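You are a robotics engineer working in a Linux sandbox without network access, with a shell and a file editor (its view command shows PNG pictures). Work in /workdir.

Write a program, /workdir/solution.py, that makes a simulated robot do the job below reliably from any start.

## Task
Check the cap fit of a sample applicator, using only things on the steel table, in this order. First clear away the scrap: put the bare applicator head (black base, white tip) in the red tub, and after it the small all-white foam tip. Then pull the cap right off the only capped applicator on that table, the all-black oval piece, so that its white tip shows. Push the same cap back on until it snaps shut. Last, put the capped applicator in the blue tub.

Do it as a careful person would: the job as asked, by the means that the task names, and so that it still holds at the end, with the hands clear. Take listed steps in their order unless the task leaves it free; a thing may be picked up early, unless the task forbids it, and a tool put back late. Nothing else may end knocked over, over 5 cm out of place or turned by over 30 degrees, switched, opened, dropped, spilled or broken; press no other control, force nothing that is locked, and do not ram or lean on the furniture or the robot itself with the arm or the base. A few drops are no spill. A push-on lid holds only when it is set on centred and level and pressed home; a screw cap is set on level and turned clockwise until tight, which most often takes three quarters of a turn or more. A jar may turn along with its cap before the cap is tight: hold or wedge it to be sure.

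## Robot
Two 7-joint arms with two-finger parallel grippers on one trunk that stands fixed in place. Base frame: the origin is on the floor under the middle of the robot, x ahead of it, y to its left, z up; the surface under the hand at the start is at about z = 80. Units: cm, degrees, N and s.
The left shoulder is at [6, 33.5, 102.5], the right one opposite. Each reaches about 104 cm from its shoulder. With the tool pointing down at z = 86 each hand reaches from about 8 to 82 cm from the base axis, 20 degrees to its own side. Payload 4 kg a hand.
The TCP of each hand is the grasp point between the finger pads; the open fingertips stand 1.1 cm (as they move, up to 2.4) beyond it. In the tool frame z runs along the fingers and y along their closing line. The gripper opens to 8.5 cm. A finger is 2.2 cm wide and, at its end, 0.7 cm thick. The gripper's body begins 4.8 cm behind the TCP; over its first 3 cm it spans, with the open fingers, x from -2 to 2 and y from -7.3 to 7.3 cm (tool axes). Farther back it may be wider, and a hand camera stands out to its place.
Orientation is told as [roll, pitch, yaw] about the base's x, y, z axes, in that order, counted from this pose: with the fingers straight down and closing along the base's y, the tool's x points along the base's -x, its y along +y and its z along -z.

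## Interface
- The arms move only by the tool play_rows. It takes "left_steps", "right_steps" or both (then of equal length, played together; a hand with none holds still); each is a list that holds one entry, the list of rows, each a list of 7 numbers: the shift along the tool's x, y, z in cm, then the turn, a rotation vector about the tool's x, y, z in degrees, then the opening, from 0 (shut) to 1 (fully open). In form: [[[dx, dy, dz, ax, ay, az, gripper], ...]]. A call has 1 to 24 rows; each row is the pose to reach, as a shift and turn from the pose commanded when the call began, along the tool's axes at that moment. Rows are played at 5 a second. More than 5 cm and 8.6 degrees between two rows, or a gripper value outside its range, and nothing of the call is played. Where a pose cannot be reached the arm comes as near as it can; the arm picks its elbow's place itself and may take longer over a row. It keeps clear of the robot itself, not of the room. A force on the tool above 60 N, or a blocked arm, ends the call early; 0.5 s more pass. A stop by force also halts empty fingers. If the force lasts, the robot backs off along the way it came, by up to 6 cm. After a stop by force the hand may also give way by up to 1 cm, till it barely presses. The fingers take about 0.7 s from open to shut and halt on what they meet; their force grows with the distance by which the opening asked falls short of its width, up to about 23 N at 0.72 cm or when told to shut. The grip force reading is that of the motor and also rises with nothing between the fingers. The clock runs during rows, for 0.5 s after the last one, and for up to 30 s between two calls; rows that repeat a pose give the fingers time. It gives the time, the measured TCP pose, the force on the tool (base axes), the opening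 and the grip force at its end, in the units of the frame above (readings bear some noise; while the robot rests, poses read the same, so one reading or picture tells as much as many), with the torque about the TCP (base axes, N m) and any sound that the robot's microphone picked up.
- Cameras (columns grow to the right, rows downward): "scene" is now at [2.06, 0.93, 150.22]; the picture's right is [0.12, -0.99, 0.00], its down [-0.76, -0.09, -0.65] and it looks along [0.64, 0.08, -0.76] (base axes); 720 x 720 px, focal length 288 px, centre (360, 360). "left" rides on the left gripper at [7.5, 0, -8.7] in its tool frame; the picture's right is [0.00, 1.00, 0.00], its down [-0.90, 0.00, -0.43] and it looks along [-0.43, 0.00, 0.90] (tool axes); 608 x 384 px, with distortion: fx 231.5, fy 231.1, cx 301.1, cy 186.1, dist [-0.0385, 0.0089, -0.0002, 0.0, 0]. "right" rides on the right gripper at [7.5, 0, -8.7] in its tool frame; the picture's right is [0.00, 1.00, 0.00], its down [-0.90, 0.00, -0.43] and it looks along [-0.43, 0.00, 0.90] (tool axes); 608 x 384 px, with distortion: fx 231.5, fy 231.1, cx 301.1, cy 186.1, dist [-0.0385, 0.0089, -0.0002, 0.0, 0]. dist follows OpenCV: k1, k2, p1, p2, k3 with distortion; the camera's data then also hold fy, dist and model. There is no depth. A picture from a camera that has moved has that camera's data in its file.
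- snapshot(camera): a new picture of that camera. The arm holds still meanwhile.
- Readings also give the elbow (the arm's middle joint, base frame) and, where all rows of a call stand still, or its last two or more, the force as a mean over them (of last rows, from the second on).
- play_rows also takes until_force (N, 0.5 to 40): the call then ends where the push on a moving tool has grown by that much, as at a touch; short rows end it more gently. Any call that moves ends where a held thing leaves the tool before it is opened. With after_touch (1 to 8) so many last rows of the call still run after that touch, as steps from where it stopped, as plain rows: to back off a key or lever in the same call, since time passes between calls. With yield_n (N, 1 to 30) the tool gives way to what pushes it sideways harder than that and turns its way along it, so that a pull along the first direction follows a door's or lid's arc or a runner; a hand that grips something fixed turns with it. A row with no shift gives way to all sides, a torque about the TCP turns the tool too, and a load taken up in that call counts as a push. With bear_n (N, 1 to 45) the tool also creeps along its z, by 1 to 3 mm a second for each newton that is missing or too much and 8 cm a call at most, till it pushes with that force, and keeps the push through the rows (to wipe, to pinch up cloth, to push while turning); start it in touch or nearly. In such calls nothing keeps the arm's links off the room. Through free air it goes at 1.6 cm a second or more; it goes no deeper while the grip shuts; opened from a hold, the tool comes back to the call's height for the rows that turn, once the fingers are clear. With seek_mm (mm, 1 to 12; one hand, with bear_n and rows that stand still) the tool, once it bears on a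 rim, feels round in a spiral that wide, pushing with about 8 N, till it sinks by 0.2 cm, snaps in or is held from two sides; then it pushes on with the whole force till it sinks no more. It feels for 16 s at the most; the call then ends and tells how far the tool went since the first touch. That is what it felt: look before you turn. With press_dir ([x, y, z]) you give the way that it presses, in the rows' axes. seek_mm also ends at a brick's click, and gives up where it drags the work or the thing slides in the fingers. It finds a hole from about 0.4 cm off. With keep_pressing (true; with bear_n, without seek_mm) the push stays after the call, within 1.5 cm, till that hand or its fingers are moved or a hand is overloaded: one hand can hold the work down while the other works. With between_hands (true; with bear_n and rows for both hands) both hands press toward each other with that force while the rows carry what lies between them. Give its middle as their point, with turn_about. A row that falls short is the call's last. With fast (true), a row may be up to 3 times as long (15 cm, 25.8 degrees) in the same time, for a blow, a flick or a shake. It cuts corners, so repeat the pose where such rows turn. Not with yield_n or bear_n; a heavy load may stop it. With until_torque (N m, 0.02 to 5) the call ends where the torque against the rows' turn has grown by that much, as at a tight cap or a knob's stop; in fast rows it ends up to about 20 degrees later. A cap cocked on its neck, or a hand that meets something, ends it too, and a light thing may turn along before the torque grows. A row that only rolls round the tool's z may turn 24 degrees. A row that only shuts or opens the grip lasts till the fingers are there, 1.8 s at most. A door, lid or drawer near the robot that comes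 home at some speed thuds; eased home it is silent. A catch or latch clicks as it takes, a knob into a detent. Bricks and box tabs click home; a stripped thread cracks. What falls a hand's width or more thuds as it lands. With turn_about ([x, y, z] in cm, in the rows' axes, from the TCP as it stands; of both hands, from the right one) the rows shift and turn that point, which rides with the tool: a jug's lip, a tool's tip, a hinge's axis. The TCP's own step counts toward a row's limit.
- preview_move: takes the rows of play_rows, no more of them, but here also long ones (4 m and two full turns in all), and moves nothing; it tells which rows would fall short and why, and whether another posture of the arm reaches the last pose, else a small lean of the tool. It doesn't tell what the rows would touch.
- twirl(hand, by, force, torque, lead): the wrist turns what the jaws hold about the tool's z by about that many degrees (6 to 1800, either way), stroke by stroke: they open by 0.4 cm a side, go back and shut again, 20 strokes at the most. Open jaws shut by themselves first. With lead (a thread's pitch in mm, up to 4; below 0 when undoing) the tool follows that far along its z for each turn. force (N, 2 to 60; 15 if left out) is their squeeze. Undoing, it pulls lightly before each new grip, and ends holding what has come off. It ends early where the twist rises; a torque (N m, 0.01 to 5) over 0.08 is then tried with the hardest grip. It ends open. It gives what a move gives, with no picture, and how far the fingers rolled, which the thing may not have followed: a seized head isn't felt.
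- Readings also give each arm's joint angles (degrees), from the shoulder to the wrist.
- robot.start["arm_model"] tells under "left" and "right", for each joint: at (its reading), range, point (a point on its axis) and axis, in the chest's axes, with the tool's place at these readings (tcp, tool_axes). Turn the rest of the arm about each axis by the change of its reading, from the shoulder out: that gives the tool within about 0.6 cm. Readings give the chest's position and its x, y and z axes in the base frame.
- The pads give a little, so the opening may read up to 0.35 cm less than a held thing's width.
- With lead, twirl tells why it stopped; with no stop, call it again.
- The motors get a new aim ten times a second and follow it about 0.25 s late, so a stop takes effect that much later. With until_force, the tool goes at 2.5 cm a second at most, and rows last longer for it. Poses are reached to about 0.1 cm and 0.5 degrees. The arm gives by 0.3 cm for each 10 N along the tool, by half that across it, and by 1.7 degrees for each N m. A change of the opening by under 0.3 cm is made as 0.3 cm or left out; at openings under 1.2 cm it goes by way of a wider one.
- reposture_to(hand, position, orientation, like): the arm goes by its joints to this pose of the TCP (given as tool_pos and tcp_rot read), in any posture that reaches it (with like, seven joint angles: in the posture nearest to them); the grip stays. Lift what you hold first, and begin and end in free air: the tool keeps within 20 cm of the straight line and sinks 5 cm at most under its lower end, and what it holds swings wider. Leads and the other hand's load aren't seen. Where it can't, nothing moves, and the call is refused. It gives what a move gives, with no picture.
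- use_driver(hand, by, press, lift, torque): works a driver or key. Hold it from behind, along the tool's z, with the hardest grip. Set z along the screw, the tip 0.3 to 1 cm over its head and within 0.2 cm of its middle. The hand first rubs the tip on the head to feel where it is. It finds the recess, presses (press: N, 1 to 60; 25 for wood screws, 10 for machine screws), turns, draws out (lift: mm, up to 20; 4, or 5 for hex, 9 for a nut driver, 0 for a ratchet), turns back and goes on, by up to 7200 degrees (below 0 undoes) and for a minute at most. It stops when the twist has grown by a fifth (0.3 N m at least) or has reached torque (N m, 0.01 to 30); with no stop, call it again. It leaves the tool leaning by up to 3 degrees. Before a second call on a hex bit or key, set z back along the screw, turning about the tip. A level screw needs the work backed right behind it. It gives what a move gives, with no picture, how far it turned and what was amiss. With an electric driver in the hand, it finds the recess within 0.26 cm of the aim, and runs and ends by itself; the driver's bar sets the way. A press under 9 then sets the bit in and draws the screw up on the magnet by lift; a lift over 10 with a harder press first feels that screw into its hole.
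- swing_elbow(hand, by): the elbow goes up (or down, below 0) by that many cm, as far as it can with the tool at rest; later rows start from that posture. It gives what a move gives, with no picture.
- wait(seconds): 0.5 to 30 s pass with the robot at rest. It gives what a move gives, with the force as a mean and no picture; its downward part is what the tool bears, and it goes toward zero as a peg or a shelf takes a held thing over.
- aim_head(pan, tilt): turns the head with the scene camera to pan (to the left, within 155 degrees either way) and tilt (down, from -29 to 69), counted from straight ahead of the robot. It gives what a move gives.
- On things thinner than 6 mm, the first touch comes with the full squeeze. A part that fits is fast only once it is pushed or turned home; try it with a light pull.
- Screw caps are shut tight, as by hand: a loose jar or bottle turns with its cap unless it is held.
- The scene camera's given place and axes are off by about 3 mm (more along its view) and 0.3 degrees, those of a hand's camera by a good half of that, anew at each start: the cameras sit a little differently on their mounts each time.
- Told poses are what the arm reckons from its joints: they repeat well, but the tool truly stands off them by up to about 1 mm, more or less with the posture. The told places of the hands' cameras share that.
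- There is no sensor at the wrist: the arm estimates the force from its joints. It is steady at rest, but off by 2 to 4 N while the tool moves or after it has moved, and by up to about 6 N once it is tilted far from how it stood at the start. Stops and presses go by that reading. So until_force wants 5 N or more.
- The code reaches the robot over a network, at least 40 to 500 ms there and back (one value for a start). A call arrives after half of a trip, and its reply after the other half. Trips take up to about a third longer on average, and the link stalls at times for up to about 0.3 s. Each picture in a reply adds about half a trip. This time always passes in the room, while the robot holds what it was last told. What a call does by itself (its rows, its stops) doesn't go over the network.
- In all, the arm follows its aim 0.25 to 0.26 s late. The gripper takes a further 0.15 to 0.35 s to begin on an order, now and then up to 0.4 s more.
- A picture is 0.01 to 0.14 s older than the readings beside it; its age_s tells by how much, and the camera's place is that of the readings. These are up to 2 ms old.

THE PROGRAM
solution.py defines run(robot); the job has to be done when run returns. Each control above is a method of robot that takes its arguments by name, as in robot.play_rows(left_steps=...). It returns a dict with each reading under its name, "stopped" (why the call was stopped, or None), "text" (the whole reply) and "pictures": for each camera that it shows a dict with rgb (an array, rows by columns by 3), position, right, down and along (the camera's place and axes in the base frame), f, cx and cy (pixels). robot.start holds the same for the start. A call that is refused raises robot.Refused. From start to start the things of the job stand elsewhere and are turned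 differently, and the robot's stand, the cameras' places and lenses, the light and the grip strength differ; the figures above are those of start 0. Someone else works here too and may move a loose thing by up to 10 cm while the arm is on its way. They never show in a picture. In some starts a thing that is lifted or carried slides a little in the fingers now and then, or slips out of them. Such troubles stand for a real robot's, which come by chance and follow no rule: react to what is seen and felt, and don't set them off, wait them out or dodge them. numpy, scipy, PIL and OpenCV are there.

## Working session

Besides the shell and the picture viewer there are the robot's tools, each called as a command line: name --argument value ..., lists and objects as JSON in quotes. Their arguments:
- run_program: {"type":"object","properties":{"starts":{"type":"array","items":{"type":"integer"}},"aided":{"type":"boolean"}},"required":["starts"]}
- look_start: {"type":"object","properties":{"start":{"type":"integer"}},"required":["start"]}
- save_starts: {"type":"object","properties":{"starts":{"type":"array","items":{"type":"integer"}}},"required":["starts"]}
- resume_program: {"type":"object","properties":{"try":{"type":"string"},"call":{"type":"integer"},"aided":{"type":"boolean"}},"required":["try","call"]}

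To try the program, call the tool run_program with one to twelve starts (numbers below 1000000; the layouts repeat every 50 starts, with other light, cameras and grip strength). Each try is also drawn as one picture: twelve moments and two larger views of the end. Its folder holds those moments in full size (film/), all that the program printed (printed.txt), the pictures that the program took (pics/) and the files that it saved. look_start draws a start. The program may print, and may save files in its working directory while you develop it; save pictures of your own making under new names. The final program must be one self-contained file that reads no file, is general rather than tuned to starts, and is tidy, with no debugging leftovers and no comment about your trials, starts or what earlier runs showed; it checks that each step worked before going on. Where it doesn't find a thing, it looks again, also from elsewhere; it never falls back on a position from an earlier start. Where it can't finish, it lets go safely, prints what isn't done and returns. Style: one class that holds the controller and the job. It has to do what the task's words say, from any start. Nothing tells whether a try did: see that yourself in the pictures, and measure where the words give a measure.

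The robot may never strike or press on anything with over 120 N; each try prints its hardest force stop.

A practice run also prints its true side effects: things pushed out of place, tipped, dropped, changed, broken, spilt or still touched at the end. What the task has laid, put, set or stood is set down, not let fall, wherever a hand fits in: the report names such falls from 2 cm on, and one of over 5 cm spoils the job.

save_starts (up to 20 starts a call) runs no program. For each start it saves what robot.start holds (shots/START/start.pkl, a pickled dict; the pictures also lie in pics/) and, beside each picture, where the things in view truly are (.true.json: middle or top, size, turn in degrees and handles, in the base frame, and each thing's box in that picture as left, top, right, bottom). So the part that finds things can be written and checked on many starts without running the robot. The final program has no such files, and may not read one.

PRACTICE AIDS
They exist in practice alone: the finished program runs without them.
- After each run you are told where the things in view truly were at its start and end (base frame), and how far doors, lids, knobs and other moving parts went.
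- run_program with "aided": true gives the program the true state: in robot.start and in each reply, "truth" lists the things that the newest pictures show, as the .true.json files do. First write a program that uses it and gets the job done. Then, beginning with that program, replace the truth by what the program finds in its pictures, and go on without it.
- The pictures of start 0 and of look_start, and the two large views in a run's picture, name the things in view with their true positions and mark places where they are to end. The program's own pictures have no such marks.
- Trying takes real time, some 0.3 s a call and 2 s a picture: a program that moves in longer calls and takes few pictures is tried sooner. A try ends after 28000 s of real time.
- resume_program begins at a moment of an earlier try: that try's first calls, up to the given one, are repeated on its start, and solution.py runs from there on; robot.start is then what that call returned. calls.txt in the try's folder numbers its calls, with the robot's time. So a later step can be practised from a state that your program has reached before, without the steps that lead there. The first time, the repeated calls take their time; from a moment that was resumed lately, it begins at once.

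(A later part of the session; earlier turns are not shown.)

```bash
cd /workdir && ls && ls dev runs | head -100 && cat dev/v2.py
```

```text
dev
pics
runs
shots
solution.py
start0
tools_list.py
view
dev:
allfake.sh
base.py
e1.py
e2.py
e3.py
e4.py
e5.py
fake.py
mont.py
v1.py
v2.py

runs:
004_start0
005_start0
006_start0
007_start0
008_start0
009_start0
009_start16
009_start6
009_start9
010_start1
010_start13
010_start16
010_start17
010_start20
010_start28
010_start30
010_start46
010_start48
010_start6
010_start8
010_start9
011_start52
011_start53
011_start54
011_start55
011_start57
011_start60
011_start61
011_start62
011_start63
011_start64
011_start65
011_start98
import itertools
import pickle
import cv2
import numpy as np
from scipy.spatial.transform import Rotation

HANDS = ("left", "right")
TUBS = ("red", "blue")
TABLE = 80.0
CARRY = 10.5
REACH = 72.8
TUB_FLOOR = 0.4
DOWN = np.diag([-1.0, 1.0, -1.0])
SIZE = {"head": (4.4, 3.1, 1.8), "foam": (2.8, 2.1, 1.2), "capped": (5.0, 3.1, 1.8), "cap": (4.2, 3.1, 1.8),
        "red": (15.0, 10.5, 5.0), "blue": (15.0, 10.5, 5.0)}


def frame(place=(0, 0, 0), axes=np.eye(3)):
    pose = np.eye(4)
    pose[:3, :3], pose[:3, 3] = axes, place
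    return pose


def euler(roll=0.0, pitch=0.0, yaw=0.0):
    return Rotation.from_euler("xyz", [roll, pitch, yaw], degrees=True).as_matrix()


def apply(pose, points):
    return np.asarray(points) @ pose[:3, :3].T + pose[:3, 3]


def heading(vector):
    return np.degrees(np.arctan2(vector[1], vector[0]))


def tip(width):
    return 0.93 * np.sqrt(5.715 ** 2 - (width / 2 - 0.49) ** 2) - 2.91


def block(z0, z1, x, y0, y1):
    return np.array([(a, b, z) for z, y in ((z0, y0), (z1, y1)) for a in x for b in y])


def hand_blocks(width):
    h, t = width / 2, tip(width)
    finger = [block(t, t - 3.75, (-1.1, 1.1), (h, h + 0.7), (h, h + 0.7)),
              block(t - 0.4, t - 3.3, (-0.75, 0.75), (h + 0.7, h + 1.4), (h + 0.7, h + 1.4)),
              block(t - 3.3, t - 4.6, (-1.35, 1.35), (h, h + 1.5), (h, h + 3.1)),
              block(t - 4.6, -8.0, (-1.9, 1.9), (h, h + 3.1), (0.5, 6.9))]
    return finger + [b * (1, -1, 1) for b in finger] + [
        block(-4.8, -8.0, (-2.0, 2.0), (-3.0, 3.0), (-3.8, 3.8)),
        block(-8.0, -14.0, (-5.5, 3.8), (-3.8, 3.8), (-3.8, 3.8)),
        block(-8.0, -12.0, (3.8, 10.2), (-1.8, 1.8), (-1.8, 1.8)),
        block(-13.0, -17.0, (-4.6, 8.0), (-4.6, 4.6), (-4.6, 4.6)),
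        block(-17.0, -33.0, (-4.6, 4.6), (-4.6, 4.6), (-4.6, 4.6))]


def hand_points(width):
    return np.vstack([b[:4] + (b[4:] - b[:4]) * t for t in (0, 0.33, 0.67, 1) for b in hand_blocks(width)])


def box_points(size):
    return np.array(list(itertools.product(*[(-s / 2, s / 2) for s in size])))


def above(pose, height=CARRY):
    return pose @ frame((0, 0, (TABLE + height - pose[2, 3]) / pose[2, 2]))


def line(start, goal, step=4.0, wind=0.0):
    a, b = (Rotation.from_matrix(p[:3, :3] @ DOWN).as_euler("xyz", degrees=True) for p in (start, goal))
    turn = (b - a + 180) % 360 - 180 + (0, 0, wind)
    shift = goal[:3, 3] - start[:3, 3]
    count = int(np.ceil(max(np.linalg.norm(shift) / step, np.abs(turn).sum() / 8.4, 1e-6)))
    return [frame(start[:3, 3] + shift * t, euler(*(a + turn * t)) @ DOWN) for t in np.arange(1, count + 1) / count]


class CapFitCheck:
    def __init__(self, robot):
        self.robot = robot
        self.now = robot.start
        self.opening = {hand: 8.5 for hand in HANDS}
        self.shoulder = {hand: self.kinematics(hand, self.now[hand + "_joint angles"])[2][1] for hand in HANDS}
        self.focus = 1.4 * (self.tool("left")[:2, 3] + self.tool("right")[:2, 3]) / 2
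        self.held = {}
        self.things = {}
        self.spots = []
        self.heard = ""

    def tool(self, hand):
        return frame(self.now[hand + "_tool_pos"], euler(*self.now[hand + "_tcp_rot"]) @ DOWN)

    def kinematics(self, hand, angles):
        model = self.robot.start["arm_model"][hand]
        pose = frame(self.robot.start["chest position"], np.transpose(self.robot.start["chest axes"]))
        axes, points = np.array(model["axis"]), np.array(model["point"])
        turns = Rotation.from_rotvec(axes * (np.array(angles) - model["at"])[:, None], degrees=True).as_matrix()
        for j, turn in enumerate(turns):
            step = frame(points[j] - turn @ points[j], turn)
            axes[j], points[j] = pose[:3, :3] @ axes[j], apply(pose, points[j])
            pose = pose @ step
        pose = pose @ frame(model["tcp"], np.transpose(model["tool_axes"]))
        return pose, np.vstack([np.cross(axes, pose[:3, 3] - points).T, 30 * axes.T]), points

    def joint_margin(self, hand, path):
        angles = np.array(self.now[hand + "_joint angles"], float)
        low, high = np.transpose(self.robot.start["arm_model"][hand]["range"])
        margin = np.inf
        for goal in path:
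            for _ in range(6):
                pose, jacobian, _ = self.kinematics(hand, angles)
                turn = Rotation.from_matrix(goal[:3, :3] @ pose[:3, :3].T).as_rotvec()
                error = np.r_[goal[:3, 3] - pose[:3, 3], 30 * turn]
                if np.linalg.norm(error) < 0.3:
                    break
                angles += np.degrees(jacobian.T @ np.linalg.solve(jacobian @ jacobian.T + np.eye(6), error))
            else:
                return -np.inf
            margin = min(margin, (angles - low).min(), (high - angles).min())
        self.predicted = angles
        return margin

    def route(self, hand, goal, then=()):
        start = self.tool(hand)
        places = self.spots if hand in self.held else [start[:2, 3], goal[:2, 3], *self.spots]
        near = (*min(places, key=lambda p: abs(np.linalg.norm(p - self.shoulder[hand][:2]) - 40)), TABLE + CARRY + 3)
        upright = [frame(near, euler(yaw=heading(p[:3, 1]) - 90) @ DOWN) for p in (start, goal)]
        best = (np.inf, None)
        for wind, detour in itertools.product((0, -360, 360), (False, True)):
            path = (line(start, upright[0]) + line(*upright, wind=wind) + line(upright[1], goal) if detour
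                    else line(start, goal, wind=wind))
            costs = self.pose_cost(hand, np.array([start, *path]), self.opening[hand])
            cost = costs.max() - max(costs[0], costs[-1]) + 0.04 * len(path)
            if cost < best[0]:
                margin = self.joint_margin(hand, path + list(then))
                cost += 0.3 * max(20 - margin, 0) if margin > 4 else np.inf
                best = min(best, (cost, path), key=lambda option: option[0])
        return best

    def play(self, hand, path, **limits):
        base = self.tool(hand)
        for first in range(0, len(path), 20):
            chunk = path[first:first + 20]
            steps = [np.linalg.inv(base) @ pose for pose in chunk]
            rows = [[*s[:3, 3].tolist(), *Rotation.from_matrix(s[:3, :3]).as_rotvec(degrees=True).tolist(),
                     self.opening[hand] / 8.5] for s in steps]
            self.now = self.robot.play_rows(**{hand + "_steps": [rows]}, **limits)
            self.heard += " " + str(self.now.get("heard", ""))
            self.log(hand, chunk[-1])
            self.check_held()
            if self.now["stopped"]:
                return False
            base = chunk[-1]
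        return True

    def check_held(self):
        for hand, (name, _, width) in list(self.held.items()):
            if not self.gripping(hand):
                del self.held[hand]
                raise RuntimeError(f"the {name} slipped out of the {hand} hand")

    def gripping(self, hand):
        return self.now[hand + "_grasp_force"] > 3 and self.now[hand + "_width"] > 0.8

    def move(self, hand, goal, step=4.0, **limits):
        return self.play(hand, line(self.tool(hand), goal, step), **limits)

    def travel(self, hand, goal, then=()):
        path = self.route(hand, goal, then)[1]
        if path is None:
            raise RuntimeError("no way")
        self.play(hand, path)
        if np.linalg.norm(self.tool(hand)[:3, 3] - goal[:3, 3]) > 1.5:
            raise RuntimeError("fell short")

    def grip(self, hand, opening):
        self.opening[hand] = opening
        self.play(hand, [self.tool(hand)])
        return self.now[hand + "_width"]

    def rise(self, hand, height=CARRY):
        pose = self.tool(hand)
        if pose[2, 3] < TABLE + height - 0.5:
            self.move(hand, above(pose, height), step=2.0)

    def park(self, hand):
        shoulder = self.shoulder[hand][:2]
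        bearing = heading(self.focus - shoulder) + (50 if hand == "left" else -50)
        place = (*shoulder + 36 * euler(yaw=bearing)[:2, 0], TABLE + 27)
        if np.linalg.norm(self.tool(hand)[:3, 3] - place) > 4:
            self.rise(hand)
            options = [(0, frame(place, euler(yaw=yaw) @ DOWN)) for yaw in range(0, 360, 45)]
            self.travel(hand, self.choose(hand, options, None)[1])

    # planning
    def clearance(self, points, centres, ignore):
        least = np.full(len(points), 5.0)
        for name, pose in self.things.items():
            if name in ignore:
                continue
            half = np.array(SIZE[name]) / 2
            local = apply(np.linalg.inv(pose), points)
            over = np.abs(local) - half
            side = np.linalg.norm(np.maximum(over[..., :2], 0), axis=-1) + np.minimum(over[..., :2].max(-1), 0)
            if name in TUBS:
                inside = np.all(np.abs(apply(np.linalg.inv(pose), centres)[:, :2]) < half[:2], axis=-1)
                side = np.where(inside[:, None], -side - 0.55 + 0.1 * np.clip(local[..., 2], -2.5, 2.5), side)
            least = np.minimum(least, np.maximum(side, over[..., 2]).min(-1) + 0.5 * (name not in TUBS))
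        return least

    def pose_cost(self, hand, poses, width, load=np.zeros((0, 3)), ignore=()):
        shape = np.vstack([hand_points(width), load])
        points = np.einsum("nij,kj->nki", poses[:, :3, :3], shape) + poses[:, None, :3, 3]
        room = self.clearance(points, poses[:, :3, 3] + poses[:, :3, 2] * tip(width), ignore)
        reach = np.linalg.norm(poses[:, :3, 3] - 31.0 * poses[:, :3, 2] - self.shoulder[hand], axis=1)
        known = [apply(pose, box_points(SIZE[name]))[:, :2] for name, pose in self.things.items()]
        known += [self.spots or [self.focus], [s[:2] for s in self.shoulder.values()]]
        hull = cv2.convexHull(np.vstack(known).astype(np.float32))[:, 0]
        edges = np.roll(hull, -1, 0) - hull
        normals = edges[:, ::-1] * (1, -1) / np.linalg.norm(edges, axis=1)[:, None]
        beyond = (points[..., :2] @ normals.T - (hull * normals).sum(1)).max(2)
        beyond = (beyond + np.clip(0.3 * (points[..., 2] - TABLE - 15), -4, 5)).max(1)
        return (20 * np.maximum(1.0 - room, 0) ** 2 + 2 * np.maximum(2.0 - room, 0)
                + 0.2 * np.maximum(reach - 68, 0) ** 2 + 1000 * (reach > REACH) + 0.5 * np.maximum(beyond, 0))

    def grasps(self, hand, name, cap_grip=False):
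        part = self.things[name]
        length, width, height = SIZE[name]
        floor = part[2, 3] - (0.7 if name == "head" else height / 2)
        options = []
        for turn, lean, play in itertools.product((0,) if cap_grip else (0, 180, 90, 270), (0, 10, 20, 30, 40), (1.5, 0.8)):
            across = turn % 180 == 0
            span = width if across else length
            axes = euler(0, lean, heading(part[:3, 0]) + turn) @ DOWN
            point = part[:3, 3] + part[:3, 0] * across * (0.8 if cap_grip else {"head": -1.0, "foam": -0.3}.get(name, 0))
            pose = frame(point - axes @ (-min(lean / 25, 0.8), 0, tip(span) - 0.3), axes)
            pose[2, 3] = floor + 0.1 - axes[2] @ (-1.1, 0, tip(span))
            cost = self.pose_cost(hand, np.array([pose, above(pose)]), span + play, ignore=[name]).max()
            cost += (0.2 if name == "foam" or cap_grip else 0.1) * lean + 10 * (not across) + 3 * (play < 1)
            options.append((cost, pose, span, span + play))
        return options

    def placings(self, hand, name, in_tool, span, goal):
        if goal in TUBS:
            grid = np.array(list(itertools.product(np.arange(-4, 4.1, 1), np.arange(-2.4, 2.5, 0.8), [TUB_FLOOR - 2.5])))
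            spots, extra = apply(self.things[goal], grid), 0.6 * (4 - np.abs(grid[:, 0])) * (name == "head")
        else:
            spots, extra = self.free_spots()
            extra = extra + 0.1 * np.linalg.norm(spots - self.shoulder["right"], axis=1) - 6
        load = apply(in_tool, box_points(SIZE[name]))
        options = []
        for yaw, lean, drop in itertools.product(range(0, 360, 15), range(0, 61, 10), (0.3, 1.2)):
            axes = euler(0, lean, yaw) @ DOWN
            places = spots - axes @ in_tool[:3, 3]
            places[:, 2] = spots[:, 2] + drop - (np.vstack([hand_points(span)[:20], load]) @ axes.T)[:, 2].min()
            if np.linalg.norm(places - 31 * axes[:, 2] - self.shoulder[hand], axis=1).min() < REACH:
                poses = np.array([frame(place, axes) for place in places])
                costs = self.pose_cost(hand, poses, span + 0.8, load, [name]) + extra
                costs += 1000 * (np.linalg.norm(places + (0, 0, 5.5) - 31 * axes[:, 2] - self.shoulder[hand], axis=1) > REACH + 0.3)
                costs = costs + 0.06 * lean + 8 * (drop - 0.3)
                options.append((costs.min(), poses[costs.argmin()]))
        return options

    def free_spots(self):
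        spots = np.array([(*(a * t + b * (1 - t)), TABLE) for a, b in itertools.combinations(self.spots, 2)
                          for t in np.linspace(0, 1, 6)])
        crowd = np.zeros(len(spots))
        for name, pose in self.things.items():
            over = np.abs(apply(np.linalg.inv(pose), spots)[:, :2]) - np.array(SIZE[name][:2]) / 2
            crowd += 0.3 * np.maximum(8 - np.linalg.norm(np.maximum(over, 0), axis=1), 0) ** 2
        return spots, crowd

    def choose(self, hand, options, height=CARRY):
        turns = [np.degrees(Rotation.from_matrix(o[1][:3, :3].T @ self.tool(hand)[:3, :3]).magnitude()) for o in options]
        best = (np.inf,)
        for i in np.argsort([o[0] + 0.005 * turn for o, turn in zip(options, turns)])[:40]:
            cost, pose, *rest = options[i]
            if cost + 0.005 * turns[i] < min(best[0] - 0.3, 200):
                over = above(pose, height) if height else pose
                best = min(best, (cost + self.route(hand, over, line(over, pose))[0], pose, *rest), key=lambda o: o[0])
        if best[0] == np.inf:
            raise RuntimeError("out of reach")
        return best

    def pick(self, hand, name, cap_grip=False):
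        self.rise(hand)
        for _ in range(4):
            cost, pose, span, self.opening[hand] = self.choose(hand, self.grasps(hand, name, cap_grip))
            self.travel(hand, above(pose), line(above(pose), pose))
            before = self.things[name]
            self.look(hand, "hover " + name)
            if np.linalg.norm(before - self.things[name]) > 0.8:
                print("   MOVED at hover", name)
                continue
            self.move(hand, above(pose, 5.5), step=2.0)
            self.look(hand, "near " + name)
            if np.linalg.norm(before - self.things[name]) < 0.8:
                break
            print("   MOVED at near", name)
            self.rise(hand)
        print("   pick cost", round(cost, 1), hand[0], name, span, Rotation.from_matrix(pose[:3, :3] @ DOWN).as_euler("xyz", degrees=True)[1:].round().astype(int).tolist())
        self.move(hand, pose, step=1.0, until_force=8)
        width = self.grip(hand, 0.62 * span if name == "foam" else 0.0)
        self.look(hand, "closed " + name)
        if not self.gripping(hand) or width > span + 0.5:
            self.grip(hand, span + 1.4)
            raise RuntimeError("missed")
        self.held[hand] = (name, np.linalg.inv(self.tool(hand)) @ self.things[name], width)
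        self.rise(hand)
        self.look(hand, "lifted " + name)

    def put(self, hand, tub):
        name, in_tool, span = self.held[hand]
        self.things.pop(name, None)
        for _ in range(3):
            cost, pose = self.choose(hand, self.placings(hand, name, in_tool, span, tub))
            self.travel(hand, above(pose), line(above(pose), pose))
            before = self.things.get(tub, 0)
            self.look(hand, "over " + tub)
            if np.linalg.norm(before - self.things.get(tub, 0)) < 0.8:
                break
            print("   MOVED", tub)
        print("   put cost", round(cost, 1), Rotation.from_matrix(pose[:3, :3] @ DOWN).as_euler("xyz", degrees=True)[1:].round().astype(int).tolist())
        self.move(hand, frame((0, 0, 5.5)) @ pose, step=2.5)
        self.move(hand, pose, step=1.0, until_force=7)
        del self.held[hand]
        self.grip(hand, span + (1.2 if name == "foam" else 0.8))
        self.rise(hand)
        self.look(hand, "done " + name)

    def clear_away(self, name):
        def cost(hand):
            c, pose, span, _ = min(self.grasps(hand, name), key=lambda o: o[0])
            placings = self.placings(hand, name, np.linalg.inv(pose) @ self.things[name], span, "red")
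            return c + min((o[0] for o in placings), default=np.inf) + 40 * (hand == "left")
        hand = min(HANDS, key=cost)
        self.park(HANDS[hand == "left"])
        self.pick(hand, name)
        self.put(hand, "red")

    def work_poses(self):
        in_tool = self.held["right"][1]
        options = []
        for (spot, crowd), height, yaw in itertools.product(zip(*self.free_spots()), (4.5, 7.5), (-105, -90, -75)):
            part = frame(spot + (0, 0, height), euler(yaw=yaw) @ euler(roll=25) @ euler(pitch=45))
            cap = part @ np.linalg.inv(in_tool)
            base = part @ frame((-2.5 + 0.6 - tip(1.8), 0, 0), np.array([[0, 0, 1], [-1, 0, 0], [0, -1, 0]]))
            far = base @ frame((0, 0, -8))
            cost = (self.pose_cost("right", cap[None], 3.1)[0] + self.pose_cost("left", np.array([base, far]), 3.5).max()
                    + 0.5 * height + 0.15 * abs(yaw + 90) + 0.5 * crowd + 0.2 * np.linalg.norm(spot[:2]) - 13)
            options.append((cost, cap, base))
        for cost, cap, base in sorted(options, key=lambda o: o[0])[:60]:
            far = base @ frame((0, 0, -12))
            if self.route("right", frame((0, 0, 5)) @ cap, [cap])[0] < 5 and self.route("left", far, line(far, base))[0] < 8:
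                return cost, cap, base
        raise RuntimeError("no work pose")

    def check_cap(self):
        self.park("left")
        if min(o[0] for o in self.grasps("right", "capped", True)) > 20:
            self.pick("right", "capped")
            self.put("right", "table")
        self.pick("right", "capped", True)
        self.things.pop("capped", None)
        cost, cap, base = self.work_poses()
        print("   work cost", round(cost, 1))
        self.travel("right", frame((0, 0, 5)) @ cap, [cap])
        self.move("right", cap, step=1.5)
        self.opening["left"] = 3.5
        self.travel("left", base @ frame((0, 0, -12)), [base])
        self.move("left", base @ frame((0, 0, -3)), step=2)
        self.look("left", "standoff"); self.look("right", "standoff")
        self.move("left", base, step=1)
        width = self.grip("left", 0)
        self.held["left"] = ("body", None, 1.8)
        base = self.tool("left")
        self.move("left", base @ frame((0, 0, -1.5)), step=0.3)
        self.move("left", base @ frame((0, 0, -6)), step=1)
        self.look("left", "open"); self.look("right", "open")
        self.move("left", base @ frame((0, 0, -0.3)), step=0.5)
        self.heard = ""
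        for d in (1.0, 0.7, 0.4, 0.3, 0.3):
            pose = self.tool("left")
            self.move("left", pose @ frame((0, 0, d)), step=0.2)
            if "snap" in self.heard:
                break
        else:
            print("   NO SNAP")
        del self.held["left"]
        self.grip("left", 3.5)
        self.move("left", base @ frame((0, 0, -3)), step=1)
        self.look("right", "pushed")
        self.move("left", base @ frame((0, 0, -12)), step=2)
        self.park("left")
        self.move("right", frame((0, 0, 5)) @ cap)
        self.put("right", "blue")

    def survey(self):
        target = np.r_[np.mean(self.spots, 0), TABLE]
        rng = np.random.default_rng(int(self.now["clock"] * 10))
        target[:2] += rng.uniform(-5, 5, 2)
        options = []
        for yaw, lean in itertools.product(range(0, 360, 30), (10, 25, 40)):
            pose = frame(target, euler(0, lean, yaw) @ DOWN) @ frame((0, 0, -20))
            options.append((self.pose_cost("right", pose[None], 8.5)[0] + 0.05 * lean + rng.uniform(0, 3), pose))
        self.travel("right", self.choose("right", options, None)[1])
        self.look("right", "survey")

    def run(self):
        self.log_pics = []
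        self.last = {}
        for hand in HANDS:
            self.park(hand)
        self.now = self.robot.aim_head(pan=float(heading(self.focus)), tilt=45.0)
        self.look("scene", "parked")
        self.spots = [self.things[n][:2, 3] for n in ("head", "foam", "capped") if n in self.things]
        self.survey()
        try:
            for job in (lambda: self.clear_away("head"), lambda: self.clear_away("foam"), self.check_cap):
                for attempt in range(3):
                    try:
                        job()
                        break
                    except RuntimeError as e:
                        print("TROUBLE", e)
                        for hand in HANDS:
                            self.look(hand, "trouble")
                        if self.held:
                            return
                        for hand in HANDS:
                            self.park(hand)
                        self.look("scene", "trouble")
            self.park("right")
            self.look("scene", "end")
        finally:
            pickle.dump(self.log_pics, open("log.pkl", "wb"))

    # aids
    def take_truth(self, reply):
        names = {"applicator head": "head", "spare white tip": "foam", "black cap": "capped", "reject tub": "red", "sample tub": "blue"}
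        for t in reply.get("truth", []):
            if t["name"] in names:
                n = names[t["name"]]
                if any(h[0] == n for h in self.held.values()):
                    continue
                if n in TUBS:
                    self.things[n] = frame(t["centre"], euler(yaw=t["yaw"]))
                else:
                    self.things[n] = frame(t["centre"], euler(0, t["tilt"] - 90, t["yaw"] - 90))
                    if n == "capped":
                        self.things[n] = self.things[n] @ frame((-0.4, 0, 0))

    def look(self, camera, tag=""):
        r = self.robot.snapshot(camera=camera)
        self.take_truth(r)
        pic = dict(r["pictures"][camera]); del pic["rgb"]
        self.log_pics.append((tag, camera, pic, {k: v for k, v in self.now.items() if k not in ("pictures", "truth")}, r.get("truth")))
        self.note(f"  look {len(self.log_pics)} {camera} {tag}")

    def note(self, text):
        with open("trace.txt", "a") as f:
            f.write(text + "\n")

    def log(self, hand, goal):
        n = self.now
        rel = ""
        for t in n.get("truth", []):
            if t["name"] in ("applicator head", "spare white tip", "black cap", "capped applicator", "reject tub", "sample tub"):
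                near = False
                for h in HANDS:
                    p = apply(np.linalg.inv(self.tool(h)), t["centre"])
                    if np.linalg.norm(p) < 6 and (h in self.held) and "tub" not in t["name"]:
                        rel += f" [{t['name'][:7]} in {h[0]} {p.round(1).tolist()} y{t['yaw']} t{t['tilt']}]"
                        near = True
                old = self.last.get(t["name"])
                if old and not near and not old[1] and np.linalg.norm(np.subtract(old[0]["centre"], t["centre"])) > 0.5:
                    print("  SHIFT", n["clock"], t["name"], old[0]["centre"], old[0]["yaw"], "->", t["centre"], t["yaw"], t["tilt"], "hand", hand, n[hand + "_tool_pos"])
                self.last[t["name"]] = (t, near)
        if n["stopped"]:
            print("  STOP", n["clock"], n["stopped"][:200])
        self.note(" ".join(map(str, (n["clock"], hand[0], n[hand + "_tool_pos"], n[hand + "_tcp_rot"], "w", n[hand + "_width"], "g", n[hand + "_grasp_force"], "F", n[hand + "_contact_force"],
              "q", np.round(n[hand + "_joint angles"]).astype(int).tolist(), "ez", n[hand + "_elbow"][2], rel, n.get("heard", ""), n["stopped"] or ""))))


def run(robot):
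    CapFitCheck(robot).run()
```

```bash
cd /workdir && cat dev/mont.py && cat dev/fake.py && ls runs/011_start53 runs/011_start53/pics | head -80 && grep look runs/011_start53/trace.txt
```

```text
import sys,cv2,numpy as np
# usage: mont.py out cols scale x0,y0,x1,y1|- gamma files...
out,cols,sc,box,gam=sys.argv[1],int(sys.argv[2]),float(sys.argv[3]),sys.argv[4],float(sys.argv[5])
ims=[]
for f in sys.argv[6:]:
    im=cv2.imread(f)
    if box!='-':
        x0,y0,x1,y1=map(int,box.split(',')); im=im[y0:y1,x0:x1]
    im=cv2.resize(im,None,fx=sc,fy=sc,interpolation=cv2.INTER_CUBIC if sc>1 else cv2.INTER_AREA)
    im=(255*(im/255.)**gam).astype(np.uint8)
    p=f.split('/'); cv2.putText(im,(p[1][:14]+' ' if len(p)>2 else '')+p[-1][:-4],(3,14),0,0.45,(0,255,255),1)
    ims.append(im)
H=max(i.shape[0] for i in ims);W=max(i.shape[1] for i in ims)
ims=[np.pad(i,((0,H-i.shape[0]),(0,W-i.shape[1]),(0,0))) for i in ims]
while len(ims)%cols: ims.append(ims[0]*0)
cv2.imwrite(out,np.vstack([np.hstack(ims[i:i+cols]) for i in range(0,len(ims),cols)]))
"""kinematic stand-in for the robot, to check plans against lamp and bottle"""
import sys,pickle,json,copy,time,importlib.util,io,contextlib,os
import numpy as np
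from scipy.spatial.transform import Rotation as Rot
def load(path):
    sp=importlib.util.spec_from_file_location('m',path); m=importlib.util.module_from_spec(sp); sp.loader.exec_module(m); return m
def truth(s):
    T={}
    for c in ('scene','left','right'):
        j=json.load(open(f'/workdir/shots/{s}/pics/000_{c}.true.json'))
        for t in (j if isinstance(j,list) else j['things']): T.setdefault(t['name'],t)
    return T
class Refused(Exception): pass
class Fake:
    Refused=Refused
    def __init__(s,m,n,jig=0,seed=0):
        s.m=m; s.start=pickle.load(open(f'/workdir/shots/{n}/start.pkl','rb')); s.now={k:copy.deepcopy(v) for k,v in s.start.items() if k!='pictures'}
        s.T=truth(n); h=s.T['applicator head']
        s.room=m.frame((*h['centre'][:2],0),m.euler(yaw=h['yaw']))@m.frame((-57,-9.8,0))
        s.K=m.CapFitCheck(s); s.least={'lamp':99,'bottle':99,'jl':99}; s.where={}; s.rows=0
    def dist(s,hand,pts,pose,w):
        m=s.m; inv=np.linalg.inv(s.room)
        arm=np.vstack([pts[3]+(pts[5]-pts[3])*t for t in np.linspace(0,1,12)]+[pts[5]+(pose[:3,3]-15*pose[:3,2]-pts[5])*t for t in np.linspace(0,1,6)])
        P=np.vstack([arm,m.apply(pose,m.hand_points(w))]); r=np.r_[np.full(len(arm),4.8),np.zeros(len(P)-len(arm))]
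        keep=np.r_[np.ones(len(arm),bool),m.hand_points(w)[:,2]>-17.5]
        P=m.apply(inv,P)[keep]; r=r[keep]
        def cyl(c,R,z0,z1):
            a=np.linalg.norm(P[:,:2]-c,axis=1)-R; b=np.maximum(z0-P[:,2],P[:,2]-z1)
            return (np.hypot(np.maximum(a,0),np.maximum(b,0))+np.minimum(np.maximum(a,b),0)-r).min()
        d={'lamp':min(cyl((71.5,32),8.5,105,116),cyl((71.5,32),5,116,126),cyl((91.9,32),8.5,80,82.6),cyl((90,32),2.5,80,120)),
           'bottle':min(cyl((89.6,-10),3.2,80,107),cyl((89.6,-6),3.2,80,107))}
        for k,v in d.items():
            if v<s.least[k]: s.least[k]=v; s.where[k]=(hand,pose[:3,3].round(0).tolist(),s.now[hand+'_tcp_rot'])
    def play_rows(s,left_steps=None,right_steps=None,**kw):
        m=s.m; hand='left' if left_steps else 'right'; rows=(left_steps or right_steps)[0]
        base=m.frame(s.now[hand+'_tool_pos'],m.euler(*s.now[hand+'_tcp_rot'])@m.DOWN); q=np.array(s.now[hand+'_joint angles'],float)
        prev=np.eye(4); low,high=np.transpose(s.start['arm_model'][hand]['range'])
        for r in rows:
            st=m.frame(r[:3],Rot.from_rotvec(r[3:6],degrees=True).as_matrix()); goal=base@st
            assert np.linalg.norm(st[:3,3]-prev[:3,3])<=5 and np.degrees(Rot.from_matrix(prev[:3,:3].T@st[:3,:3]).magnitude())<=8.6; prev=st
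            for _ in range(4):
                pose,J,pts=s.K.kinematics(hand,q)
                e=np.r_[goal[:3,3]-pose[:3,3],30*Rot.from_matrix(goal[:3,:3]@pose[:3,:3].T).as_rotvec()]
                q+=np.degrees(J.T@np.linalg.solve(J@J.T+np.eye(6),e))
            s.least['jl']=min(s.least['jl'],(q-low).min(),(high-q).min())
            s.now[hand+'_tool_pos']=goal[:3,3].round(2).tolist(); s.now[hand+'_tcp_rot']=Rot.from_matrix(goal[:3,:3]@m.DOWN).as_euler('xyz',degrees=True).round(1).tolist()
            s.dist(hand,pts,goal,r[6]*8.5); s.rows+=1
        s.now[hand+'_joint angles']=q.tolist(); w=rows[-1][6]*8.5
        near=lambda n: np.linalg.norm(np.subtract(s.T[n]['centre'],goal[:3,3]))<4
        shut=getattr(s,'shut',{}); s.shut=shut
        if w<2.05:
            if not shut.get(hand):
                s.now[hand+'_width']=1.8; shut[hand]=True
                for n,(a,b) in {'applicator head':(3.08,4.3),'spare white tip':(1.8,2.45),'black cap':(3.08,5.0)}.items():
                    if near(n) and goal[2,3]<84:
                        s.carry=(hand,n,s.T[n]['yaw']-s.now[hand+'_tcp_rot'][2]); s.now[hand+'_width']=a if abs(np.sin(np.radians(s.carry[2])))>0.7 else b
        else:
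            if getattr(s,'carry',None) and s.carry[0]==hand:
                n=s.carry[1]; s.T[n]=dict(s.T[n],centre=[*(goal[:3,3]+1.6*goal[:3,2])[:2],80.9],yaw=s.now[hand+'_tcp_rot'][2]+s.carry[2]); s.carry=None
            s.now[hand+'_width']=w; shut[hand]=False
        s.now[hand+'_grasp_force']=20 if shut[hand] else 0
        s.now['heard']='pop snap'; s.now['stopped']=None
        return copy.deepcopy(s.now)
    def aim_head(s,**k): return copy.deepcopy(s.now)
    def snapshot(s,camera): return dict(s.now,truth=list(s.T.values()),pictures={camera:{'rgb':0}})
if __name__=='__main__':
    m=load(os.path.abspath(sys.argv[1])); os.chdir('/tmp')
    for n in eval(sys.argv[2]):
        f=Fake(m,n); t=time.time(); out=io.StringIO()
        with contextlib.redirect_stdout(out): m.run(f)
        print(n,f'{time.time()-t:.0f}s rows',f.rows,{k:round(float(v),1) for k,v in f.least.items()},' '.join(l.strip().replace(' cost','') for l in out.getvalue().splitlines()),{k:v for k,v in f.where.items() if f.least[k]<4},flush=True)
runs/011_start53:
calls.txt
film
film.png
log.pkl
pics
printed.txt
solution.py
trace.txt

runs/011_start53/pics:
000_left.json
000_left.png
000_right.json
000_right.png
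000_scene.json
000_scene.png
005_scene.json
005_scene.png
007_right.json
007_right.png
010_right.json
010_right.png
013_right.json
013_right.png
016_right.json
016_right.png
019_right.json
019_right.png
021_right.json
021_right.png
028_right.json
028_right.png
030_right.json
030_right.png
033_right.json
033_right.png
037_right.json
037_right.png
039_right.json
039_right.png
042_right.json
042_right.png
048_right.json
048_right.png
051_right.json
051_right.png
053_right.json
053_right.png
057_right.json
057_right.png
059_right.json
059_right.png
069_left.json
069_left.png
071_right.json
071_right.png
077_left.json
077_left.png
078_right.json
078_right.png
089_right.json
089_right.png
097_right.json
097_right.png
103_right.json
103_right.png
105_scene.json
105_scene.png
  look 1 scene parked
  look 2 right survey
  look 3 right hover head
  look 4 right near head
  look 5 right closed head
  look 6 right lifted head
  look 7 right over red
  look 8 right done head
  look 9 right hover foam
  look 10 right near foam
  look 11 right closed foam
  look 12 right lifted foam
  look 13 right over red
  look 14 right done foam
  look 15 right hover capped
  look 16 right near capped
  look 17 right closed capped
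  look 18 right lifted capped
  look 19 left standoff
  look 20 right standoff
  look 21 left open
  look 22 right open
  look 23 right pushed
  look 24 right over blue
  look 25 right done capped
  look 26 scene end
```

View /workdir/start0/pics/000_scene.png

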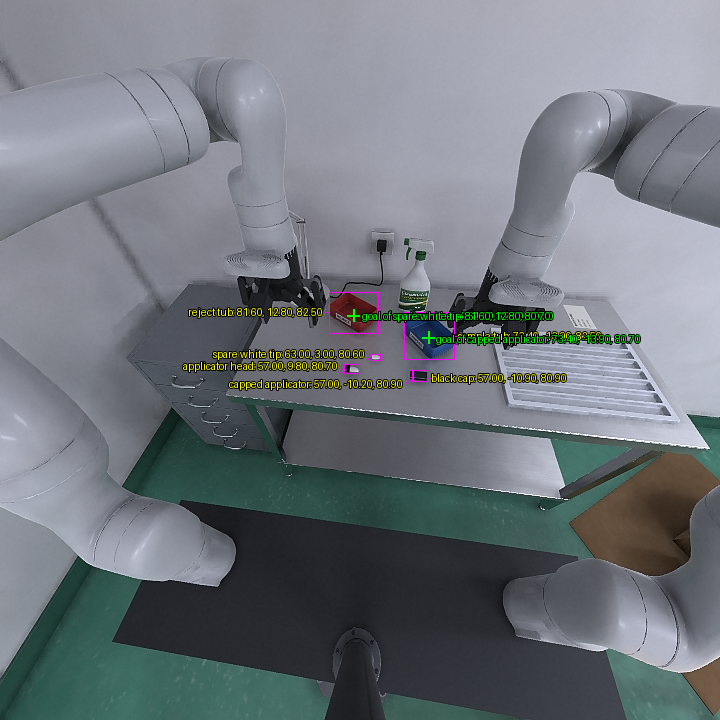

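```bash
cd /workdir && P=runs/011_start53/pics && python3 dev/mont.py view/a.png 3 1 - 1 $P/007_right.png $P/010_right.png $P/013_right.png $P/021_right.png $P/028_right.png $P/030_right.png $P/033_right.png $P/048_right.png $P/051_right.png $P/053_right.png $P/059_right.png $P/103_right.png && python3 dev/mont.py view/b.png 3 1 - 1 $P/069_left.png $P/071_right.png $P/077_left.png $P/078_right.png $P/089_right.png $P/019_right.png
```

```text
(no output)
```

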